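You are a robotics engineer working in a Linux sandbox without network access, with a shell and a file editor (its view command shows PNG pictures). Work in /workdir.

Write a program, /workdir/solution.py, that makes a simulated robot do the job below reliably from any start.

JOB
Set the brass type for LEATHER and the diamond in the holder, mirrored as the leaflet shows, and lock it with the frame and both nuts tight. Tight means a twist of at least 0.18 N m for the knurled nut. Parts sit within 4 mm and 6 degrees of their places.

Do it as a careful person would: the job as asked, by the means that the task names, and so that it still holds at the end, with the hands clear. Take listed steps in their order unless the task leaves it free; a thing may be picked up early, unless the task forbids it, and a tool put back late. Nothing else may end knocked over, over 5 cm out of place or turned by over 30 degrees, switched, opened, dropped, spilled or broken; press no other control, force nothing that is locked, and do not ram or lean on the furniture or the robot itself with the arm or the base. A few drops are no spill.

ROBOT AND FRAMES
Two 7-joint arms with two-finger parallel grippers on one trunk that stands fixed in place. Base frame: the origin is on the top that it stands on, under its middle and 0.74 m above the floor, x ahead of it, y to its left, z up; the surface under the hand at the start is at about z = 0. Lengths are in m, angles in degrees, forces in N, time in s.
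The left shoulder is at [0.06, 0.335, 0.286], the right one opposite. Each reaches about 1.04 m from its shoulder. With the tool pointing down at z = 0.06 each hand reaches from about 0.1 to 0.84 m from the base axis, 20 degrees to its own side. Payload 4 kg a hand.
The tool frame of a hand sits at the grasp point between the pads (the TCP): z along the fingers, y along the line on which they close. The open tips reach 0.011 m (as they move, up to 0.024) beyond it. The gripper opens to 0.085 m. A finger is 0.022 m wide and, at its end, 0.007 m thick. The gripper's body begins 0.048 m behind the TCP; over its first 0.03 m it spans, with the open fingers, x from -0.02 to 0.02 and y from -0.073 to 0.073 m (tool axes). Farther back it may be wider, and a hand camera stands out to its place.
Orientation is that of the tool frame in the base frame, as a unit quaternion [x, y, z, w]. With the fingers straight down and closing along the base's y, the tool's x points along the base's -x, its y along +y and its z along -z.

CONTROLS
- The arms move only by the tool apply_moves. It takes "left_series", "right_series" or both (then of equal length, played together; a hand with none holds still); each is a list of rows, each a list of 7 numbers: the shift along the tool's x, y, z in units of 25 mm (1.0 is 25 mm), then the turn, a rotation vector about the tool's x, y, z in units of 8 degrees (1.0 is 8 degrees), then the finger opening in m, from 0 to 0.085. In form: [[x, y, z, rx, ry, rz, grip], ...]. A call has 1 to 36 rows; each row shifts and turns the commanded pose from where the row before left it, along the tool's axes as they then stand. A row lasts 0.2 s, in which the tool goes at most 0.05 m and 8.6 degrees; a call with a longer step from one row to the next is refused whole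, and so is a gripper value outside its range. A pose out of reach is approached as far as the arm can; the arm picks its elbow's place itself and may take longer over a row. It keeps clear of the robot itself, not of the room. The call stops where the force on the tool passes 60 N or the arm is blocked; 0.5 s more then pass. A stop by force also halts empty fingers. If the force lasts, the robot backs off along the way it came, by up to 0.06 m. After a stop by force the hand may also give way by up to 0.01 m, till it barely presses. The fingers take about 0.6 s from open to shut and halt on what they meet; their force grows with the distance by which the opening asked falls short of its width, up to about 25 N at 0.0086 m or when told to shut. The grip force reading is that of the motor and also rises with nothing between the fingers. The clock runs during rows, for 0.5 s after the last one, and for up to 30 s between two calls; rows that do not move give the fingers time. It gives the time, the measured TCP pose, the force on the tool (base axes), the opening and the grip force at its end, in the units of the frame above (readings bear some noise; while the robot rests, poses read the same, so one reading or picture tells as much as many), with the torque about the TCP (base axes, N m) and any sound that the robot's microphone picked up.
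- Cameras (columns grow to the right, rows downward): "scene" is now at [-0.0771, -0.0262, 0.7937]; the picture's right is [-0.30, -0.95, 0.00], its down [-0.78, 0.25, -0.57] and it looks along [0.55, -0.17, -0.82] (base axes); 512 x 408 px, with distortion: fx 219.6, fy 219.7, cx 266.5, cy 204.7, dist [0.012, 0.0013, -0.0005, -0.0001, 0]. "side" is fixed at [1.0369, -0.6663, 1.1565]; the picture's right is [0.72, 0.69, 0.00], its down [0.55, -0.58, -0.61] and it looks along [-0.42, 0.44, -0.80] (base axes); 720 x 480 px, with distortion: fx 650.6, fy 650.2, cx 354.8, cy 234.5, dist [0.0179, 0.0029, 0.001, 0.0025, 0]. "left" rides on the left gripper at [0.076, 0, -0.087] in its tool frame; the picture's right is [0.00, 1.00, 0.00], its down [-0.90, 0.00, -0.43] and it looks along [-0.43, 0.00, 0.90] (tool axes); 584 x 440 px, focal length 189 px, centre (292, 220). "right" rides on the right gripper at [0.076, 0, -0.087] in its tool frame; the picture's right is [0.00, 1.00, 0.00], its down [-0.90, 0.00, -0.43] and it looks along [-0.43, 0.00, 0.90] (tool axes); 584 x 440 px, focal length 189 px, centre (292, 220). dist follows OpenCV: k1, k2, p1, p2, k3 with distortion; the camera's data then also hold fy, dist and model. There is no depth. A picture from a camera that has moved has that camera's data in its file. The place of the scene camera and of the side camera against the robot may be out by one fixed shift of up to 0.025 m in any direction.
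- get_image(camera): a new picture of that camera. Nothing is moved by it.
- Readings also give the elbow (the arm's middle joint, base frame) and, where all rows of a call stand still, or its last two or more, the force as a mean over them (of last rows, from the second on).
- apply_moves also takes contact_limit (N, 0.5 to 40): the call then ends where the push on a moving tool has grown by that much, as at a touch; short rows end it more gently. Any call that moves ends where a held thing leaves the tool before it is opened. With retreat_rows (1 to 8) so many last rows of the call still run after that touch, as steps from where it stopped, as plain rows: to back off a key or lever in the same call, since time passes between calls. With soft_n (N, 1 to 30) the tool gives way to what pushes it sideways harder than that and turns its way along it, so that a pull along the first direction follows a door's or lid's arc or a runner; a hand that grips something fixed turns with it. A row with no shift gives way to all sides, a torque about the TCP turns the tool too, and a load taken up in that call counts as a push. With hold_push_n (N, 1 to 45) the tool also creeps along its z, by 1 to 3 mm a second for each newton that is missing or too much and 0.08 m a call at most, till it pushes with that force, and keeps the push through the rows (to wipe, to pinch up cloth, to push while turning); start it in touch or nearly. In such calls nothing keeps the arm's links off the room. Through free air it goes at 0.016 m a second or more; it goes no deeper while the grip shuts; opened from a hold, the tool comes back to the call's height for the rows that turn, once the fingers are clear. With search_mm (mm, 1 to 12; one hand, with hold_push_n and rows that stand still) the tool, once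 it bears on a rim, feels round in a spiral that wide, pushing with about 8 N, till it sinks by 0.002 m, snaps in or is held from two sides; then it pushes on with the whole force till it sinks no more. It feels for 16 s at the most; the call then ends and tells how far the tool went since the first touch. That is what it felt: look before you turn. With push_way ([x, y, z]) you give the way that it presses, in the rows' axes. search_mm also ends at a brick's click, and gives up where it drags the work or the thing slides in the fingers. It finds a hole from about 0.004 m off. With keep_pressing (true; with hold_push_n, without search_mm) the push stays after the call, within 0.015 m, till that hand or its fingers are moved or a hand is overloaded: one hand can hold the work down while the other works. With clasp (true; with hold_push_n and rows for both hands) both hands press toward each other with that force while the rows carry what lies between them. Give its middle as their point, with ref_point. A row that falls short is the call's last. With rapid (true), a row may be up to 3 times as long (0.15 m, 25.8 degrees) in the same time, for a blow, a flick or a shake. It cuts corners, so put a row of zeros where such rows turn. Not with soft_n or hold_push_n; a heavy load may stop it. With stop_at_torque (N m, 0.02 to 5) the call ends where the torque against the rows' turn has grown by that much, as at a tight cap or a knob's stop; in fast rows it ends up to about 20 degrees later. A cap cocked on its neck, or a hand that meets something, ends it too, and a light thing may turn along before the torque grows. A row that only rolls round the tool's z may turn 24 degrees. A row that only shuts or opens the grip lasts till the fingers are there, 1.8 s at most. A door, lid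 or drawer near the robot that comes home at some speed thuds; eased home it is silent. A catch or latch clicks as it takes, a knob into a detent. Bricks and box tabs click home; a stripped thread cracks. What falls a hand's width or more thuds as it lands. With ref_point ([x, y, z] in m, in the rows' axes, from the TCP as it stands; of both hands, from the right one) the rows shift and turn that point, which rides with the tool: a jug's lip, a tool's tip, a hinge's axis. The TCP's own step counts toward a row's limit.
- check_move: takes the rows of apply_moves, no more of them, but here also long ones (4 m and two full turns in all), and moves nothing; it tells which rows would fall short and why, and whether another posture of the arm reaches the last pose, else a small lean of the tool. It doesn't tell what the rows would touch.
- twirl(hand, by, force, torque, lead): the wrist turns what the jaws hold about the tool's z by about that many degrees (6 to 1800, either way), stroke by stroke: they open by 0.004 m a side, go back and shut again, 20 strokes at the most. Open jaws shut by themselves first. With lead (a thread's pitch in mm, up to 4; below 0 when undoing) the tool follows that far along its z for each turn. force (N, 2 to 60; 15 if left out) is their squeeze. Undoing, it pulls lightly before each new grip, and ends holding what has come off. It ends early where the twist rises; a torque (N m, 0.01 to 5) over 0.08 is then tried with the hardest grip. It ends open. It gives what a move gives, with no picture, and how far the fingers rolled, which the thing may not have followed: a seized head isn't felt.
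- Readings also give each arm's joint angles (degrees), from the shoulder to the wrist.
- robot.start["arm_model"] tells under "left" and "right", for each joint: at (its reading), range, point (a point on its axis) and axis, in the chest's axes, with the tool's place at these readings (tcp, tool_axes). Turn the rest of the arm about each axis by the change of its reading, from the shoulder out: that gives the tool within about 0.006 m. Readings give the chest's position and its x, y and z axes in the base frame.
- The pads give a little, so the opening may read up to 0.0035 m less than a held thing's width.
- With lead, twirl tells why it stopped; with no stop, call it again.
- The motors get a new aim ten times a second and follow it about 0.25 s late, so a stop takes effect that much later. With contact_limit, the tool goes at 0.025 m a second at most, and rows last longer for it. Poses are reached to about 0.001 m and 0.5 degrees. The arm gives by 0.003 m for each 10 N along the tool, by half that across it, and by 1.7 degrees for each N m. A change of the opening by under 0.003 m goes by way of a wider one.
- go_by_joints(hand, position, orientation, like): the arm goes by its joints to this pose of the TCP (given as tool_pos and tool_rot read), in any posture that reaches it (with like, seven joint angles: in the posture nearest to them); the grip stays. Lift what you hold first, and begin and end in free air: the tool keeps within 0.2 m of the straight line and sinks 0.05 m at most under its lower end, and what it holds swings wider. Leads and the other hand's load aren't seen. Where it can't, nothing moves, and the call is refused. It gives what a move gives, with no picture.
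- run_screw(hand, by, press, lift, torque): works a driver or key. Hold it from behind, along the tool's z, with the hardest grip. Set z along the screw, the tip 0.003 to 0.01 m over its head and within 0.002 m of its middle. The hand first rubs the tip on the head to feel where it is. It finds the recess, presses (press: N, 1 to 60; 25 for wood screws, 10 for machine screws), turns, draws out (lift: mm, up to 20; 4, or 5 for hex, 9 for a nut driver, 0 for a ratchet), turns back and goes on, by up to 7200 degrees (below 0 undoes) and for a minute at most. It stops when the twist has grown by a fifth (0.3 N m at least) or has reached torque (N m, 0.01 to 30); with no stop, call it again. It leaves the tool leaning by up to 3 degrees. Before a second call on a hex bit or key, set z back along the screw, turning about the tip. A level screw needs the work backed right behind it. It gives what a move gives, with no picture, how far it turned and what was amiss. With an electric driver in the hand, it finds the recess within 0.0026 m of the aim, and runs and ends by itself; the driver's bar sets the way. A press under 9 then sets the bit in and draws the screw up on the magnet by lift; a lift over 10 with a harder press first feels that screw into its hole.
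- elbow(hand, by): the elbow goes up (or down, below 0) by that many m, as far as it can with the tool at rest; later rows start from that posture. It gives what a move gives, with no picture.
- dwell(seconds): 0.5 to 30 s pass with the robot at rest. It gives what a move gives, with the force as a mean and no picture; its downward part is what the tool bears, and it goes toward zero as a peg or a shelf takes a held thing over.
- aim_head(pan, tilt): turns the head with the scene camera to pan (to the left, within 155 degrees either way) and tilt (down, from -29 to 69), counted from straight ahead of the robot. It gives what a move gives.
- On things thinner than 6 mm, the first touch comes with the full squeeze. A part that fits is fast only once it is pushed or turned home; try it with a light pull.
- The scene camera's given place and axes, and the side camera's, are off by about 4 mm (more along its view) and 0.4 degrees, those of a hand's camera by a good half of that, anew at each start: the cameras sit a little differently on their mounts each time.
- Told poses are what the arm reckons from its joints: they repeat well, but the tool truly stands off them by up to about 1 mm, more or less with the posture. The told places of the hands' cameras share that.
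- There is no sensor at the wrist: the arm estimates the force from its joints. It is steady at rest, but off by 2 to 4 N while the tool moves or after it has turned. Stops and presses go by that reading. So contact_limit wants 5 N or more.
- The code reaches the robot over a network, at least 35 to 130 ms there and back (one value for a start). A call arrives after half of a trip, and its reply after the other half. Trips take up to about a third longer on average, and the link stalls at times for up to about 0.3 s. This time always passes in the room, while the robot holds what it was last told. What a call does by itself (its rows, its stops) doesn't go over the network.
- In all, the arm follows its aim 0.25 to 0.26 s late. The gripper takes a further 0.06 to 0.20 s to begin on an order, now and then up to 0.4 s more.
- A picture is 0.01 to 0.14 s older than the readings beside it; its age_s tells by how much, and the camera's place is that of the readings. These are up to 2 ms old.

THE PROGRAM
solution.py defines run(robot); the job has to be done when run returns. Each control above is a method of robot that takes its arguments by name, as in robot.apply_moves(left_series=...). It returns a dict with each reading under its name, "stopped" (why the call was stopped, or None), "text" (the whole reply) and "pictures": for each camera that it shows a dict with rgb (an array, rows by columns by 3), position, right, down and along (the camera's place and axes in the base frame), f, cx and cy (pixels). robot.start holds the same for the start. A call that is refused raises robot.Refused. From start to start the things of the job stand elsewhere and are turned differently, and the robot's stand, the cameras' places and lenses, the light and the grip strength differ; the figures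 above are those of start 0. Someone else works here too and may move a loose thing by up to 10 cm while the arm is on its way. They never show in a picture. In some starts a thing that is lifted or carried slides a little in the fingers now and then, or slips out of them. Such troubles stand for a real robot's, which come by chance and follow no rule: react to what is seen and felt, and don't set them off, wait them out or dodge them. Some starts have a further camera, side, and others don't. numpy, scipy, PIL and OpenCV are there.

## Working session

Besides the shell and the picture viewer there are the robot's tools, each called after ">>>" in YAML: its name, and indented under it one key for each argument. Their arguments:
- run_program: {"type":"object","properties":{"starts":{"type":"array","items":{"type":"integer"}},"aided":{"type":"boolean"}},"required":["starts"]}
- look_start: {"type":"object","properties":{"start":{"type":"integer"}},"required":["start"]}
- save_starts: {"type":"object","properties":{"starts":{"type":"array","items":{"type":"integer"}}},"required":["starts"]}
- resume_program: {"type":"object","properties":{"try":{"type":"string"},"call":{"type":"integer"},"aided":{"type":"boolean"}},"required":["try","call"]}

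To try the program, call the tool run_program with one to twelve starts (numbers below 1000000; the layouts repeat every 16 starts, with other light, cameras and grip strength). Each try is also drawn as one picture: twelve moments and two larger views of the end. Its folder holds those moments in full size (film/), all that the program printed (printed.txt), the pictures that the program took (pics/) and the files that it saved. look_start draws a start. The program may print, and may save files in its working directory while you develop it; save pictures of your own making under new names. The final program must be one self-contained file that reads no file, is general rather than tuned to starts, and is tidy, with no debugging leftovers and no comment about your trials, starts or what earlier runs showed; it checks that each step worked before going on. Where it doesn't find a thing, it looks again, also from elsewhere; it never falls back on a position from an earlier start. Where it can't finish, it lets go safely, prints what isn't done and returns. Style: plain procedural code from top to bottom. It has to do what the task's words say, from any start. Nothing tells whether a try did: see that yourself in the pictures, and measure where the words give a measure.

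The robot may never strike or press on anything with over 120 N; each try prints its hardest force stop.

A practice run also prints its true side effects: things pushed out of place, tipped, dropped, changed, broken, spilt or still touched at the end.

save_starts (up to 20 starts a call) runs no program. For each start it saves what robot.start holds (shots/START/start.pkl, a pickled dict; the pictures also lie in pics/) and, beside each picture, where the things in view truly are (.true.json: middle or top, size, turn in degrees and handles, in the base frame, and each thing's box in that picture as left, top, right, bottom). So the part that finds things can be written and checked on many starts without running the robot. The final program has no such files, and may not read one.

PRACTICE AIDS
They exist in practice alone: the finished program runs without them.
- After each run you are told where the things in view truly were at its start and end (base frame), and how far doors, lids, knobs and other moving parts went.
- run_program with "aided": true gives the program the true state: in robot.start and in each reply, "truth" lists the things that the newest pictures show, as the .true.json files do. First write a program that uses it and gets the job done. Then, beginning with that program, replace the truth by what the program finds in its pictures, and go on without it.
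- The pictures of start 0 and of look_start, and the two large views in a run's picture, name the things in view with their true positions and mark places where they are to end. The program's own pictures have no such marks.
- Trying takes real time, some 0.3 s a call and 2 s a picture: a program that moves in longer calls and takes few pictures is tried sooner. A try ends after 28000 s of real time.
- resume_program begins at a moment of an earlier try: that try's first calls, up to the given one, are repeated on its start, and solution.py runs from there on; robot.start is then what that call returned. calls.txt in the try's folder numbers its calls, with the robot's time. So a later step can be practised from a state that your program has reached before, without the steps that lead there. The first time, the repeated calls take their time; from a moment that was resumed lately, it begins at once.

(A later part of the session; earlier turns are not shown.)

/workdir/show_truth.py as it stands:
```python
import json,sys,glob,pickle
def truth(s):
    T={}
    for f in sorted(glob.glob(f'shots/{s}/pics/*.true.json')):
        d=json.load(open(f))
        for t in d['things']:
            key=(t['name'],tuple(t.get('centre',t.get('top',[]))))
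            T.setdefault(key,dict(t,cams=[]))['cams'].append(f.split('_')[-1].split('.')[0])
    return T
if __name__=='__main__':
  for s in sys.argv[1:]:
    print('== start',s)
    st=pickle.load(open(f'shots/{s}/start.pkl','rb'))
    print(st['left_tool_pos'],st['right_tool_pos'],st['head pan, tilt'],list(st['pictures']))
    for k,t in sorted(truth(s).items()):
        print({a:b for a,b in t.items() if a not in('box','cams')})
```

View /tmp/m0.png

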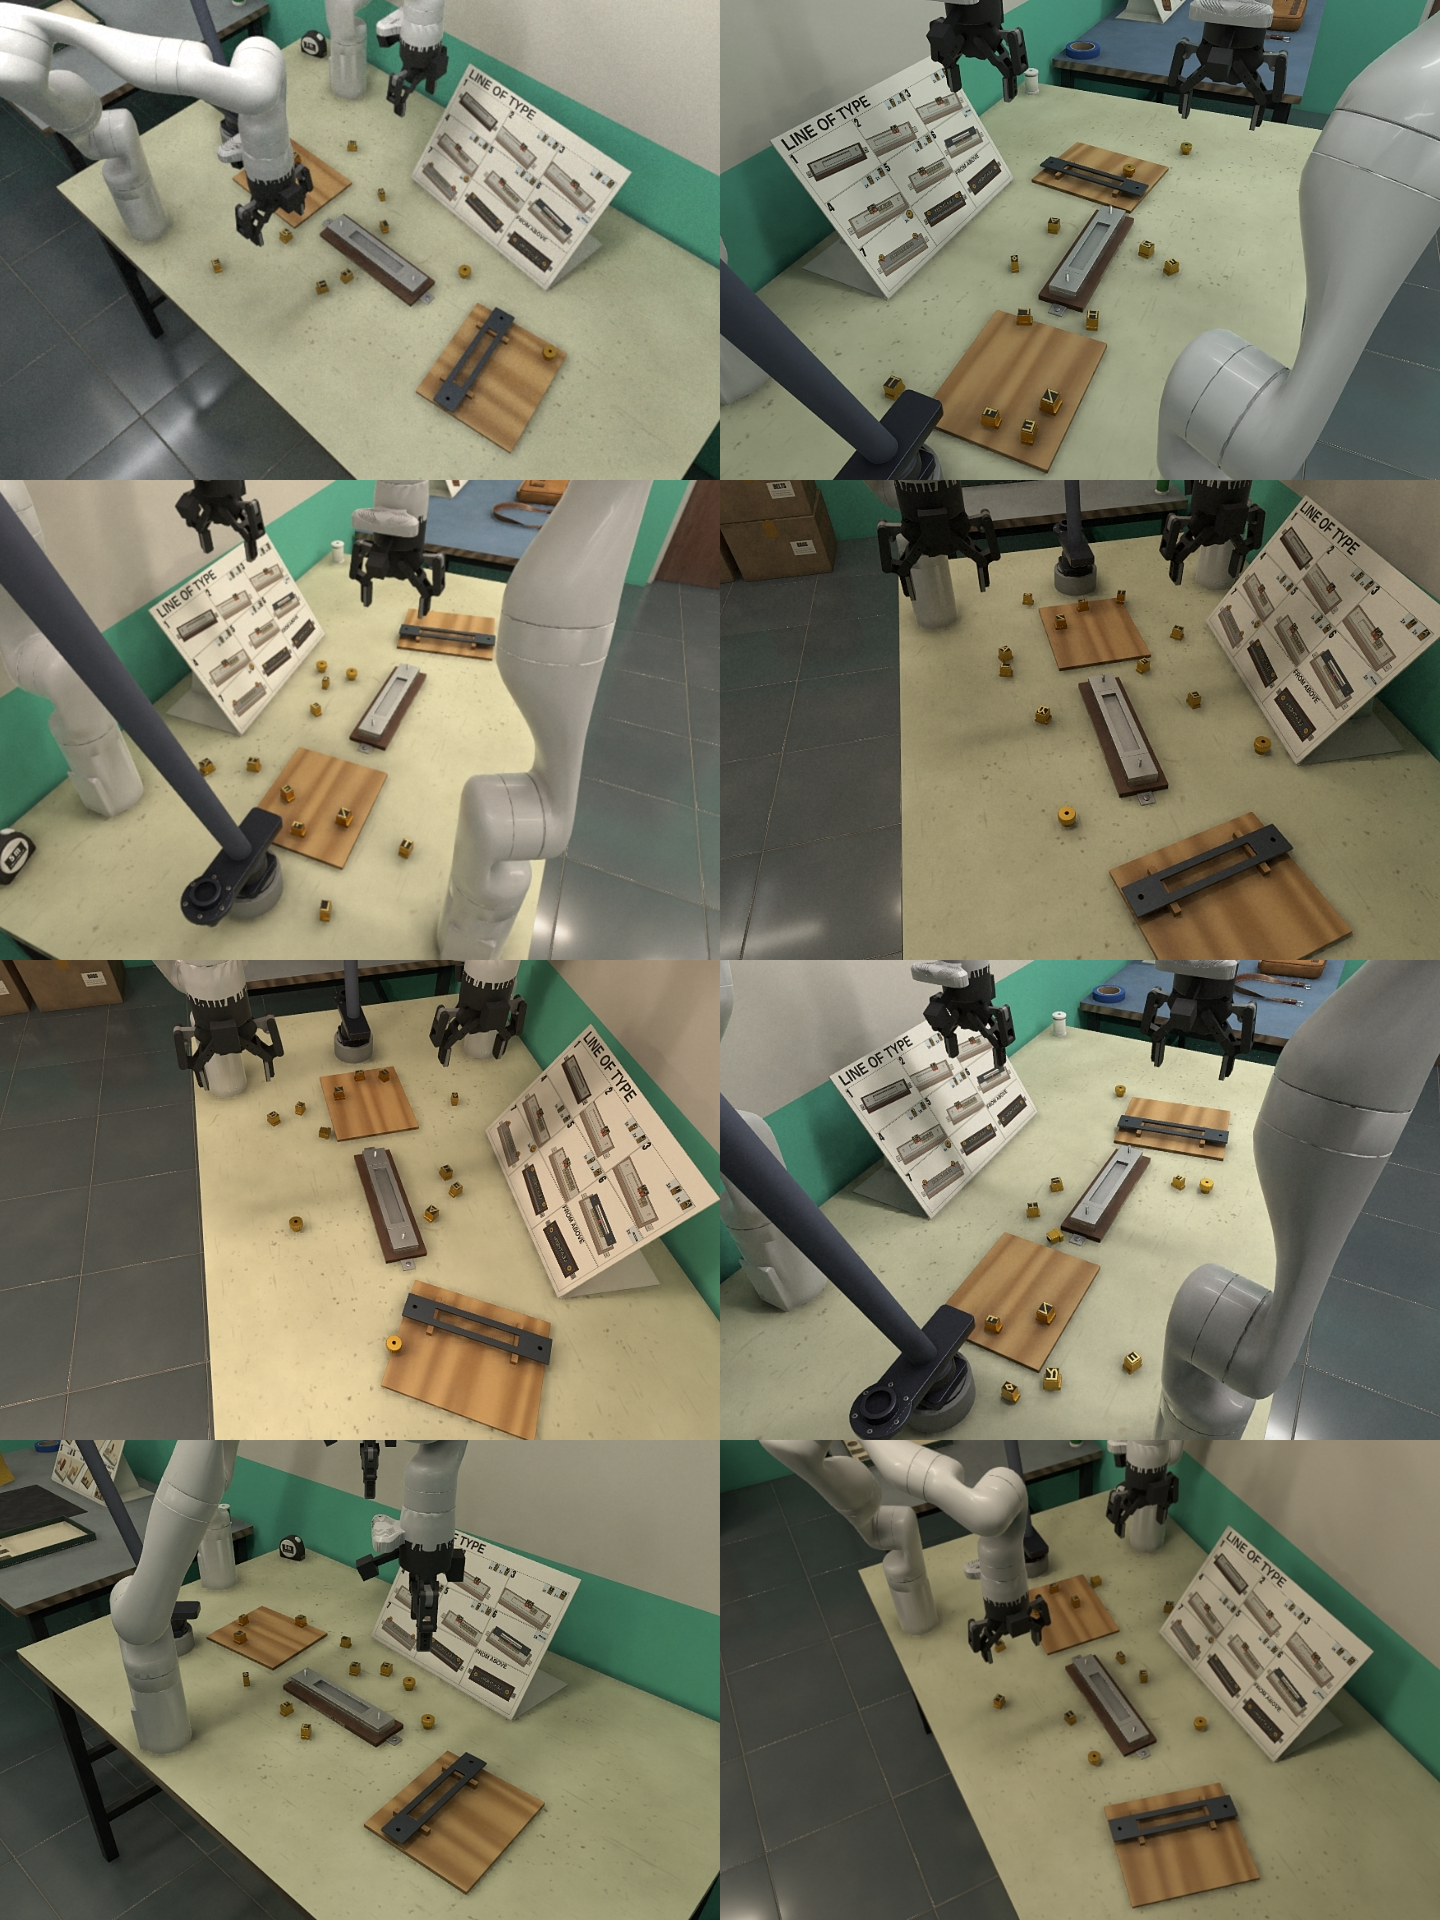

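View /tmp/m1.png

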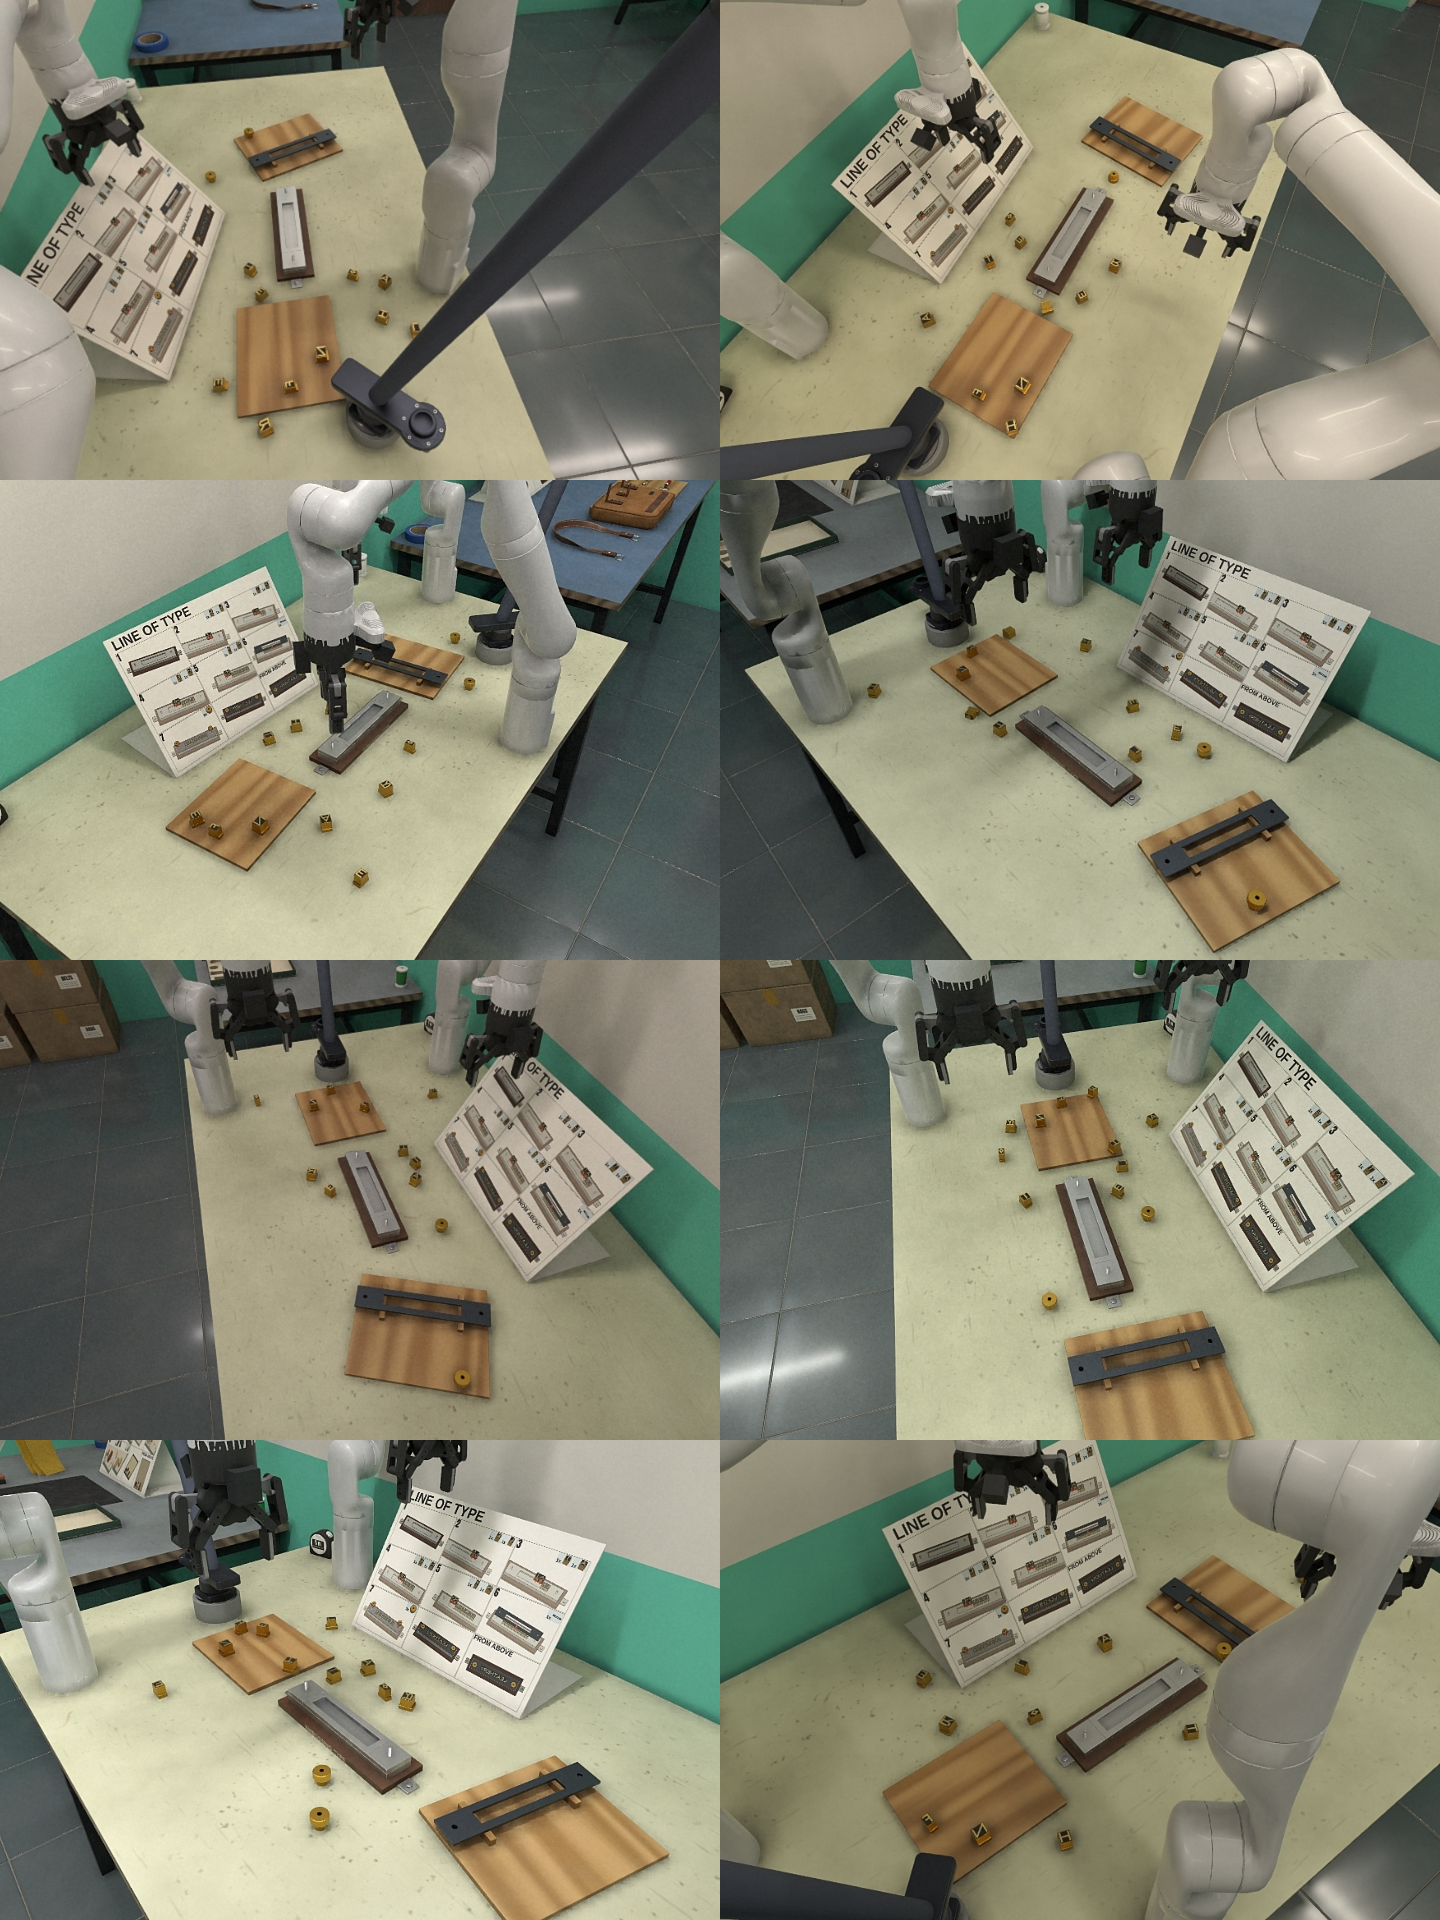

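```bash
cd /workdir; cat > compact.py <<'E'
import sys,pickle
from show_truth import truth
for s in sys.argv[1:]:
    st=pickle.load(open(f'shots/{s}/start.pkl','rb'))
    print('== start',s,st['left_tool_pos'],st['left_tool_rot'],st['right_tool_pos'],st['right_tool_rot'],st['head pan, tilt'])
    o=[]
    for k,t in sorted(truth(s).items()):
        n=t['name'].replace('letter ','').replace(' type','').replace('knurled ','').replace('locking ','')
        c=t['centre']
        o.append(f"{n}({c[0]},{c[1]},{c[2]} y{t['yaw']:.0f}"+(f" TILT{t['tilt']} {t['size']}" if t['tilt'] else '')+")")
        ex=set(t)-{'name','centre','size','yaw','tilt','foot_top_z','box','cams'}
        if ex:o.append(str({e:t[e] for e in ex}))
    print(' '.join(o))
E
python3 compact.py 3 4 5 6 7 8 9 10 11 12 13 14 15
```

```text
== start 3 [0.4499, 0.0938, 0.2656] [0.0, 1.0, 0.0, 0.0] [0.4621, -0.2862, 0.3028] [0.001, 1.0, 0.0, 0.001] [4.8, 60.8]
diamond(0.053,-0.124,0.012 y161) nut(0.594,0.176,0.012 y-33) nut(0.659,-0.171,0.012 y-69) leaflet(0.434,0.323,0.133 y-3) a(0.244,-0.203,0.012 y21) e(0.345,0.054,0.012 y-155) e(0.46,0.111,0.012 y-82) f(0.122,-0.012,0.021 y5) h(0.256,0.158,0.012 y138) l(0.295,-0.209,0.012 y-19) n(0.174,-0.074,0.021 y-2) r(0.435,-0.163,0.012 y143) t(0.108,0.08,0.021 y65) frame(0.791,-0.005,0.024 y101) type board(0.2,-0.012,0.005 y0)
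== start 4 [0.4489, 0.0986, 0.3069] [0.0, 1.0, 0.0, 0.0] [0.463, -0.2849, 0.3404] [0.0, 1.0, 0.0, 0.0] [-4.1, 57.2]
diamond(0.243,0.19,0.012 y78) nut(0.518,-0.231,0.012 y14) nut(0.797,-0.113,0.021 y-18) leaflet(0.568,0.307,0.133 y-4) a(0.55,0.034,0.012 y-147) e(0.194,-0.171,0.012 y-127) e(0.504,0.101,0.012 y23) f(0.122,-0.012,0.021 y5) h(0.455,0.096,0.012 y-77) l(0.281,-0.131,0.008 y63 TILT90 [0.015, 0.025, 0.024]) n(0.174,-0.074,0.021 y-2) r(0.215,-0.236,0.012 y-59) t(0.134,0.046,0.021 y114) frame(0.797,0.028,0.024 y57) type board(0.2,-0.012,0.005 y0)
== start 5 [0.4226, 0.1814, 0.2829] [0.001, 1.0, 0.0, 0.001] [0.4222, -0.1817, 0.3465] [-0.001, 1.0, 0.0, 0.001] [-19.6, 62.5]
diamond(0.044,-0.088,0.012 y177) nut(0.591,-0.212,0.012 y-88) nut(0.868,0.083,0.012 y-102) leaflet(0.492,0.325,0.133 y0) a(0.1,0.052,0.021 y150) e(0.159,-0.222,0.012 y-117) e(0.581,-0.159,0.012 y-20) f(0.122,-0.012,0.021 y5) h(0.381,0.063,0.012 y-147) l(0.339,-0.004,0.008 y130 TILT90 [0.015, 0.025, 0.024]) n(0.174,-0.074,0.021 y-2) r(0.086,-0.131,0.012 y-156) t(0.467,0.058,0.012 y-138) frame(0.744,-0.093,0.024 y99) type board(0.2,-0.012,0.005 y0)
== start 6 [0.4576, 0.0469, 0.365] [-0.001, 1.0, -0.001, 0.0] [0.5186, -0.4611, 0.3219] [-0.001, 1.0, 0.0, 0.001] [-37.1, 60.8]
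diamond(0.191,-0.151,0.012 y9) frame rest(0.587,-0.539,0.011 y-42) nut(0.54,-0.176,0.012 y-73) nut(0.566,-0.304,0.012 y137) leaflet(0.673,-0.068,0.133 y-50) a(0.297,0.08,0.021 y-132) e(0.285,-0.256,0.012 y135) e(0.328,-0.327,0.012 y169) h(0.426,-0.115,0.012 y-21) l(0.406,-0.005,0.012 y63) r(0.495,-0.118,0.012 y-28) t(-0.041,-0.116,0.012 y-23) frame(0.558,-0.512,0.024 y48) type board(0.217,0.038,0.005 y-39)
== start 7 [0.3649, 0.0919, 0.3489] [0.0, 1.0, 0.0, 0.0] [0.4851, -0.2457, 0.2815] [0.001, 1.0, 0.0, 0.001] [5.5, 61.8]
diamond(0.402,0.045,0.012 y-84) nut(0.614,-0.142,0.012 y-113) nut(0.644,0.099,0.012 y-107) leaflet(0.577,0.273,0.133 y1) a(0.146,0.123,0.01 y-122 TILT90 [0.02, 0.025, 0.024]) e(0.197,0.034,0.021 y-92) e(0.474,0.063,0.012 y69) f(0.128,0.009,0.021 y1) h(0.387,-0.256,0.012 y35) l(0.237,-0.189,0.012 y-169) n(0.175,-0.057,0.021 y-6) r(0.316,0.235,0.012 y-40) t(0.5,-0.138,0.012 y-80) frame(0.805,-0.077,0.024 y75) type board(0.206,0.004,0.005 y-4)
== start 8 [0.5433, -0.0016, 0.303] [0.0, 1.0, 0.0, 0.0] [0.365, -0.5097, 0.3522] [0.0, 1.0, 0.0, 0.0] [-24.8, 61.9]
diamond(0.202,-0.219,0.012 y-76) frame rest(0.611,-0.483,0.011 y-23) nut(0.678,-0.262,0.012 y145) nut(0.718,-0.446,0.021 y31) leaflet(0.534,0.032,0.133 y-58) a(0.137,-0.244,0.012 y175) e(0.257,0.114,0.012 y-46) e(0.328,-0.071,0.012 y-1) h(0.096,-0.17,0.012 y-75) l(0.028,-0.182,0.012 y43) r(0.141,0.121,0.012 y-118) t(0.391,-0.104,0.012 y96) frame(0.574,-0.467,0.024 y67)
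== start 9 [0.4382, 0.1401, 0.2716] [0.0, 1.0, 0.0, 0.0] [0.4563, -0.2955, 0.2631] [0.001, 1.0, 0.0, 0.0] [7.5, 58.2]
diamond(0.476,0.104,0.012 y84) nut(0.696,-0.053,0.012 y95 TILT180 [0.026, 0.026, 0.023]) nut(0.886,-0.243,0.012 y-39 TILT180 [0.026, 0.026, 0.023]) leaflet(0.479,0.255,0.133 y2) a(0.193,0.125,0.012 y55) e(0.381,-0.128,0.012 y-125) e(0.435,0.052,0.012 y-101) f(0.118,-0.048,0.021 y4) h(0.098,-0.132,0.021 y133) l(0.328,-0.073,0.008 y45 TILT90 [0.015, 0.025, 0.024]) n(0.168,-0.111,0.021 y-3) r(0.479,-0.158,0.012 y89) t(0.363,0.087,0.012 y-35) frame(0.805,-0.057,0.024 y80) type board(0.196,-0.05,0.005 y-1)
== start 10 [0.4955, 0.5125, 0.2901] [0.0, 1.0, 0.0, 0.0] [0.3762, 0.0048, 0.2706] [0.0, 1.0, 0.0, 0.0] [17.9, 60.5]
diamond(0.305,0.319,0.012 y43) frame rest(0.238,0.005,0.011 y-129) nut(0.083,-0.076,0.012 y-169) nut(0.111,0.127,0.012 y19) leaflet(0.686,0.11,0.133 y-141) a(0.51,0.498,0.012 y3) e(0.47,0.631,0.012 y-52) e(0.745,0.453,0.021 y-67) f(0.711,0.488,0.021 y-126) h(0.533,0.206,0.012 y-87) l(0.449,0.161,0.012 y-102) n(0.63,0.49,0.021 y-133) r(0.382,0.431,0.012 y23) t(0.595,0.238,0.012 y106) frame(0.263,0.036,0.024 y-39) type board(0.66,0.429,0.005 y-131)
== start 11 [0.4389, 0.1384, 0.2994] [0.0, 1.0, 0.001, -0.001] [0.4365, -0.1437, 0.343] [0.002, 1.0, -0.001, 0.0] [-21.8, 60.3]
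diamond(0.275,-0.124,0.006 y-68 TILT90 [0.013, 0.025, 0.024]) nut(0.665,0.136,0.012 y-103) nut(0.908,-0.061,0.021 y-146) leaflet(0.57,0.316,0.133 y3) a(0.101,0.11,0.01 y-74 TILT90 [0.02, 0.025, 0.024]) e(0.488,0.132,0.012 y155) e(0.598,0.137,0.012 y-148) h(0.08,-0.237,0.012 y-146) l(0.583,0.035,0.012 y88) n(0.169,-0.07,0.021 y-1) r(0.266,0.208,0.012 y24) t(0.356,-0.112,0.012 y-81) frame(0.807,-0.006,0.024 y74) type board(0.194,-0.007,0.005 y1)
== start 12 [0.5073, 0.1962, 0.2803] [-0.001, 1.0, 0.0, 0.0] [0.4013, -0.2234, 0.3516] [0.0, 1.0, 0.003, -0.001] [15.6, 61.0]
diamond(0.085,-0.232,0.012 y-83) nut(0.629,0.073,0.012 y111) nut(0.939,-0.028,0.021 y-129) leaflet(0.584,0.267,0.133 y2) a(0.486,0.071,0.012 y35) e(0.194,0.237,0.012 y179) e(0.464,-0.126,0.012 y-57) h(0.387,0.079,0.012 y-11) l(0.208,0.036,0.021 y-49) n(0.162,-0.092,0.021 y-1) r(0.402,-0.153,0.012 y60) t(0.435,0.091,0.012 y107) frame(0.796,-0.039,0.024 y64)
== start 13 [0.3351, 0.1705, 0.3635] [0.0, 1.0, -0.001, 0.001] [0.415, -0.1989, 0.3488] [0.0, 1.0, 0.0, 0.0] [-9.2, 60.5]
diamond(0.252,-0.176,0.012 y-99) nut(0.486,0.076,0.012 y-6) nut(0.625,-0.151,0.012 y-37) leaflet(0.48,0.306,0.133 y2) a(0.226,0.18,0.012 y106) e(0.102,0.071,0.021 y35) e(0.414,0.038,0.012 y-50) f(0.122,-0.012,0.021 y5) h(0.296,0.066,0.021 y-155) l(0.349,0.068,0.012 y174) n(0.174,-0.074,0.021 y-2) r(0.166,-0.142,0.012 y-18) t(0.39,-0.149,0.012 y113) frame(0.758,-0.024,0.024 y88) type board(0.2,-0.012,0.005 y0)
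== start 14 [0.4209, 0.185, 0.3292] [0.0, 1.0, 0.0, 0.0] [0.4311, -0.1601, 0.3079] [0.0, 1.0, 0.0, 0.0] [-19.9, 65.8]
diamond(0.463,0.075,0.012 y85) nut(0.56,-0.132,0.012 y141) nut(0.624,-0.182,0.012 y-126) leaflet(0.436,0.291,0.133 y2) a(0.386,0.101,0.012 y-14) e(0.158,0.017,0.021 y-62) e(0.21,-0.224,0.012 y90) f(0.122,-0.012,0.021 y5) h(0.301,-0.012,0.021 y118) l(0.21,0.151,0.012 y-32) n(0.174,-0.074,0.021 y-2) r(0.507,0.087,0.012 y-63) t(0.367,0.037,0.012 y-1) frame(0.773,0.04,0.024 y78) type board(0.2,-0.012,0.005 y0)
== start 15 [0.4569, -0.0516, 0.3646] [0.0, 1.0, 0.0, 0.0] [0.3965, -0.4856, 0.3285] [0.0, 1.0, 0.0, 0.0] [-23.3, 61.4]
diamond(0.359,-0.078,0.012 y-143) frame rest(0.641,-0.402,0.011 y-39) nut(0.533,-0.389,0.021 y-155) nut(0.751,-0.548,0.012 y157) leaflet(0.623,-0.011,0.133 y-42) a(0.533,-0.177,0.012 y-52) e(0.015,0.098,0.012 y-21) e(0.41,0.129,0.012 y-113) h(0.153,-0.158,0.012 y-65) l(0.458,-0.037,0.012 y162) r(0.323,0.063,0.012 y70) t(0.364,-0.339,0.012 y-162) frame(0.609,-0.377,0.024 y51) type board(0.204,-0.008,0.005 y-45)
```

>>> look_start:
  start: 10

```text
time_s: 0.0
left_tool_pos: [0.4955, 0.5125, 0.2901]
left_tool_rot: [0.0, 1.0, 0.0, 0.0]
left_wrist_force: [0.0, 0.0, 0.0]
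left_wrist_torque: [0.0, 0.0, 0.0]
left_width: 0.0853
left_finger_force: 0.1
left_joint angles: [5.0, 26.8, 44.3, 81.3, -18.7, 79.4, -140.4]
left_elbow: [0.2541, 0.32, 0.6588]
right_tool_pos: [0.3762, 0.0048, 0.2706]
right_tool_rot: [0.0, 1.0, 0.0, 0.0]
right_wrist_force: [0.0, 0.0, 0.0]
right_wrist_torque: [0.0, 0.0, 0.0]
right_width: 0.0853
right_finger_force: 0.1
right_joint angles: [46.1, 22.5, -0.6, 85.1, 0.2, 72.5, 133.3]
right_elbow: [0.175, -0.2179, 0.6748]
chest position: [-0.0, 0.0, 0.2858]
chest axes: [[1.0, 0.0, 0.0], [0.0, 1.0, 0.0], [0.0, 0.0, 1.0]]
head pan, tilt: [17.9, 60.5]
pictures: runs/002_start10/pics/000_scene.png, runs/002_start10/pics/000_right.png, runs/002_start10/pics/000_left.png, runs/002_start10/pics/000_side.png
```

View /workdir/runs/002_start10/pics/000_side.png

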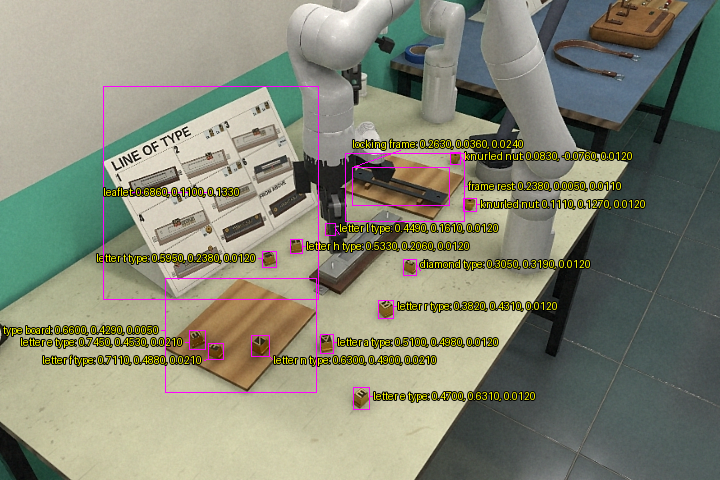

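```bash
cd /workdir; python3 -c "
from PIL import Image
import numpy as np
W=Image.new('RGB',(512*4,408*4))
for i in range(16):
    W.paste(Image.open(f'shots/{i}/pics/000_scene.png'),((i%4)*512,(i//4)*408))
W.save(f'/tmp/m0.png')
"; ls runs runs/*
```

```text
runs:
002_start10

runs/002_start10:
pics
```

View /tmp/m0.png

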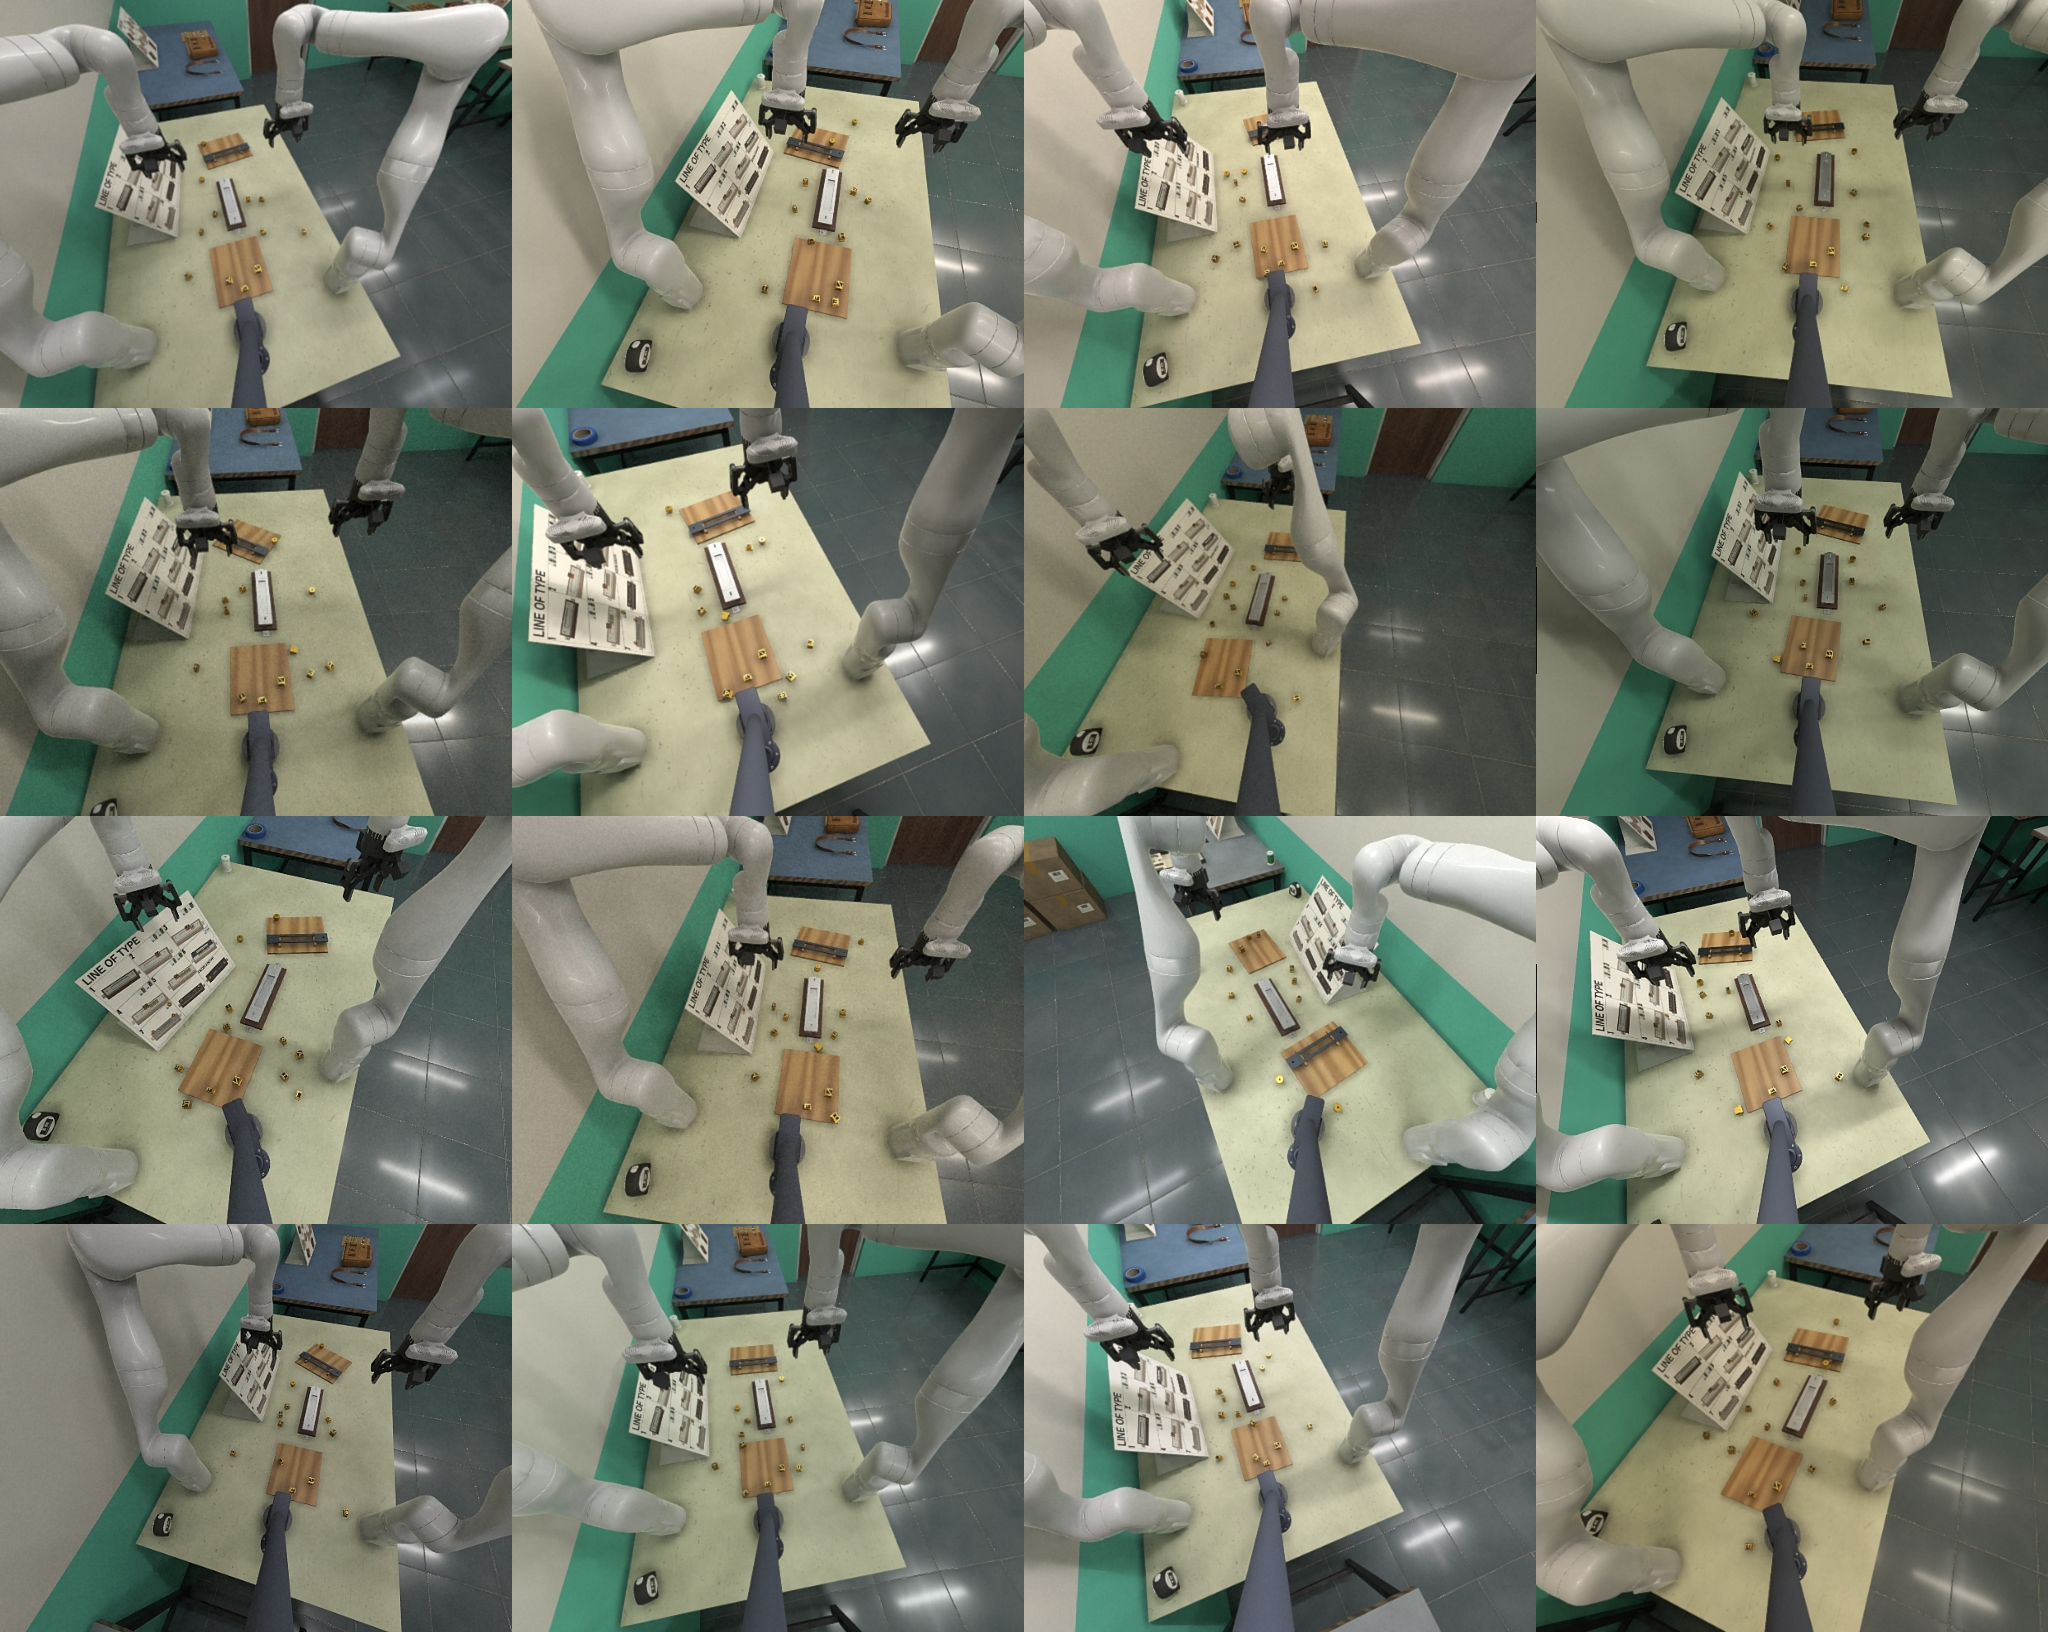

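```bash
mkdir -p /workdir/dev; cd /workdir; cat > dev/lib0.py <<'E'
import numpy as np, pickle, time
from scipy.spatial.transform import Rotation as Rot
CAM_P=np.array([0.076,0,-0.087])
S={}
def upd(r):
    S['r']=r
    return r
def pose(h):
    r=S['r']
    return np.array(r[h+'_tool_pos']),Rot.from_quat(r[h+'_tool_rot']).as_matrix()
def down(yaw):
    return Rot.from_euler('z',yaw,degrees=True).as_matrix()@np.diag([-1.,1,-1])
def rows_to(p0,R0,p1,R1,g,step=0.045,astep=8.0,nmin=1):
    rv=Rot.from_matrix(R0.T@R1).as_rotvec()
    n=int(max(nmin,np.ceil(np.linalg.norm(p1-p0)/step),np.ceil(np.degrees(np.linalg.norm(rv))/astep)))
    rows=[];R=R0
    for i in range(n):
        d=R.T@(p1-p0)/n
        rows.append([*(d/0.025),*(np.degrees(rv)/n/8),g])
        R=R@Rot.from_rotvec(rv/n).as_matrix()
    return [[float(x) for x in r] for r in rows]
def move(robot,h,p,R,g,step=0.045,**kw):
    p0,R0=pose(h)
    rows=rows_to(p0,R0,np.array(p,float),R,g,step)
    for i in range(0,len(rows),36):
        r=upd(robot.apply_moves(**{h+'_series':rows[i:i+36]},**kw))
        if r['stopped']: print('STOP',r['stopped']);break
    p1,R1=pose(h)
    print('move',h,np.round(p,4),'err',np.round((p1-p)*1000,1),round(np.degrees(Rot.from_matrix(R1.T@R).magnitude()),2),'t',r['time_s'],r[h+'_joint angles'])
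    return r
def look_R(cam_along,cam_right):
    a=np.array(cam_along,float);a/=np.linalg.norm(a)
    r=np.array(cam_right,float);r-=a*(r@a);r/=np.linalg.norm(r)
    d=np.cross(a,r)
    C=np.array([[0,1,0],[-0.9039,0,-0.4277],[-0.4277,0,0.9039]]).T
    return np.array([r,d,a]).T@C.T
def snap(robot,cam,name):
    r=robot.get_image(camera=cam)
    pickle.dump(r,open(f'{name}.pkl','wb'))
    return r
E
cat > dev/e1.py <<'E'
def run(robot):
    upd(robot.start)
    t=time.time()
    r=move(robot,'left',[0.3,0.42,0.42],down(0),0.085)
    print(time.time()-t); print(r['text']); print(r.keys(), list(r['pictures']))
    # leaflet
    c=np.array([0.618,0.264,0.133]); yaw=np.radians(-7)
    ex=np.array([np.cos(yaw),np.sin(yaw),0]);ey=np.array([-np.sin(yaw),np.cos(yaw),0]);ez=np.array([0,0,1.])
    up=ey*0.193+ez*0.265;up/=np.linalg.norm(up)
    n=np.cross(ex,up)
    move(robot,'right',[0.55,-0.1,0.3],down(-90),0.085)
    for k,(u,v,d) in enumerate([(0,0.06,0.26),(-0.13,0.07,0.16),(0,0.07,0.16),(0.13,0.07,0.16),(0.13,0.0,0.16),(0,0.0,0.16),(-0.13,0.0,0.16),(-0.13,-0.06,0.16),(0,-0.06,0.16),(0.13,-0.06,0.16)]):
        R=look_R(-n,-ex)
        cp=c+u*ex+v*up+n*d
        move(robot,'right',cp-R@CAM_P,R,0.085)
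        t=time.time()
        r=snap(robot,'right',f'leaf{k}')
        print(time.time()-t)
    print(r['text'])
E
cat dev/lib0.py dev/e1.py > solution.py; python3 -c "
import numpy as np
exec(open('dev/lib0.py').read())
c=np.array([0.618,0.264,0.133]); yaw=np.radians(-7)
ex=np.array([np.cos(yaw),np.sin(yaw),0]);ey=np.array([-np.sin(yaw),np.cos(yaw),0]);ez=np.array([0,0,1.])
up=ey*0.193+ez*0.265;up/=np.linalg.norm(up)
n=np.cross(ex,up);print(n)
for s in (1,-1):
  R=look_R(-n,s*ex);print(R.round(2)); print(c+n*0.16-R@CAM_P, (n*0.16-R@CAM_P)@n)
print(down(-90).round(2))
"
```

```text
[-0.09851189 -0.80231494  0.58871568]
[[ 0.02  0.99  0.12]
 [ 0.19 -0.12  0.98]
 [ 0.98 -0.   -0.19]]
[0.61092811 0.20640408 0.1363102 ] 0.048855499999999975
[[-0.11 -0.99  0.06]
 [-0.87  0.12  0.48]
 [-0.48  0.   -0.88]]
[0.6154462  0.24320093 0.1872138 ] 0.04885549999999997
[[-0.  1.  0.]
 [ 1.  0.  0.]
 [ 0.  0. -1.]]
```

```bash
cd /workdir; sed -i 's/down(-90),0.085/down(83),0.085/' dev/e1.py; cat dev/lib0.py dev/e1.py > solution.py
```

```text
(no output)
```

>>> run_program:
  starts: [0]

```text
start 0: the program ran to its end; ended at 15 s after 22 calls; force stops 0; side effects: none; picture: runs/003_start0/film.png
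truly, at the start (base frame, m): letter l type middle [0.457, 0.032, 0.012], turned -116.0 degrees; letter e type middle [0.267, -0.296, 0.012], turned -114.0 degrees; letter a type middle [0.164, 0.033, 0.021], turned -6.0 degrees; letter t type middle [0.472, -0.179, 0.012], turned 156.0 degrees; letter h type middle [0.49, -0.122, 0.012], turned -7.0 degrees; letter e type middle [0.228, 0.167, 0.012], turned -50.0 degrees; letter r type middle [0.316, -0.138, 0.012], turned -178.0 degrees; diamond type middle [0.389, 0.099, 0.012], turned 61.0 degrees; locking frame middle [0.806, -0.092, 0.024], turned 98.0 degrees; knurled nut middle [0.665, 0.058, 0.012], turned 111.0 degrees; knurled nut middle [0.903, 0.013, 0.021], turned 6.0 degrees; leaflet middle [0.618, 0.264, 0.133], turned -7.0 degrees; type board middle [0.2, -0.012, 0.005], turned 0.0 degrees; letter n type middle [0.174, -0.074, 0.021], turned -2.0 degrees
truly, at the end (base frame, m): letter l type middle [0.457, 0.032, 0.012], turned -116.0 degrees; letter e type middle [0.267, -0.296, 0.012], turned -114.0 degrees; letter a type middle [0.164, 0.033, 0.021], turned -6.0 degrees; letter t type middle [0.472, -0.179, 0.012], turned 156.0 degrees; letter h type middle [0.49, -0.122, 0.012], turned -7.0 degrees; letter e type middle [0.228, 0.167, 0.012], turned -50.0 degrees; letter r type middle [0.316, -0.138, 0.012], turned -178.0 degrees; diamond type middle [0.389, 0.099, 0.012], turned 61.0 degrees; locking frame middle [0.806, -0.092, 0.024], turned 98.0 degrees; knurled nut middle [0.665, 0.058, 0.012], turned 111.0 degrees; knurled nut middle [0.903, 0.013, 0.021], turned 6.0 degrees; leaflet middle [0.618, 0.264, 0.133], turned -7.0 degrees; type board middle [0.2, -0.012, 0.005], turned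 0.0 degrees
ol's z of: [80.0, -330.0]
the left upper arm leant on something, up to 58 N
chest position: [0.0001, 0.0001, 0.2856]
chest axes: [[1.0, 0.0, 0.0], [0.0, 1.0, 0.0], [0.0, 0.0, 1.0]]
head pan, tilt: [-17.6, 55.1]
hardest press of base, trunk or arm so far: 37 N
stops so far: 1
stopped in row 2 (left hand): the arm was blocked (upper arm on something outside); the commanded pose is now the measured one
dict_keys(['stopped', 'text', 'time_s', 'left_tool_pos', 'left_tool_rot', 'left_wrist_force', 'left_wrist_torque', 'left_width', 'left_finger_force', 'left_joint angles', 'left_elbow', 'right_tool_pos', 'right_tool_rot', 'right_wrist_force', 'right_wrist_torque', 'right_width', 'right_finger_force', 'right_joint angles', 'right_elbow', "left joints allow a turn about the tool's z of", 'the left upper arm leant on something, up to 58 N', 'chest position', 'chest axes', 'head pan, tilt', 'hardest press of base, trunk or arm so far', 'stops so far', 'stopped in row 2 (left hand)', 'pictures']) []
move right [ 0.55 -0.1   0.3 ] err [-17.6 -34.6   1.8] 18.07 t 5.4 [-7.7, 66.3, -111.8, 68.7, 73.6, 117.4, 175.3]
move right [0.6099 0.198  0.2946] err [ -70.2 -291.5    5.4] 29.51 t 6.4 [-3.1, 69.2, -116.1, 66.6, 79.1, 117.4, 175.2]
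1.019209861755371
move right [0.4914 0.2999 0.2438] err [  21.2 -156.6   21.4] 10.43 t 8.2 [16.5, 76.2, -117.1, 60.8, 89.7, 99.8, 175.7]
1.048473834991455
move right [0.6205 0.2841 0.2438] err [-107.1 -140.    21.7] 10.31 t 9.0 [16.8, 76.7, -118.4, 60.8, 91.1, 100.5, 175.7]
0.9639725685119629
move right [0.7495 0.2683 0.2438] err [-235.4 -123.9   20.3] 10.43 t 9.8 [16.4, 76.3, -117.0, 60.9, 90.0, 99.4, 175.5]
0.8631141185760498
move right [0.7445 0.2274 0.1872] err [-229.3  -82.6   76.4] 10.43 t 10.6 [16.5, 76.3, -116.9, 60.7, 90.1, 99.4, 175.7]
1.336653470993042
move right [0.6154 0.2432 0.1872] err [-99.4 -98.   74.8] 10.63 t 11.4 [17.2, 77.7, -119.7, 60.9, 93.0, 101.2, 175.3]
0.8315536975860596
move right [0.4864 0.259  0.1872] err [  29.  -108.2   71.9] 9.74 t 12.2 [17.2, 78.3, -119.7, 61.2, 92.9, 100.0, 175.4]
0.975759744644165
move right [0.4821 0.224  0.1387] err [ 33.1 -73.2 120. ] 9.81 t 13.0 [17.2, 78.3, -119.8, 61.2, 92.9, 100.0, 175.4]
1.0417935848236084
move right [0.6111 0.2081 0.1387] err [-95.9 -57.3 120. ] 9.92 t 13.8 [17.2, 78.3, -119.8, 61.2, 92.9, 100.0, 175.4]
0.8826138973236084
move right [0.7402 0.1923 0.1387] err [-225.   -41.5  120. ] 9.92 t 14.6 [17.2, 78.3, -119.8, 61.2, 92.9, 100.0, 175.4]
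0.9237856864929199
taken
```

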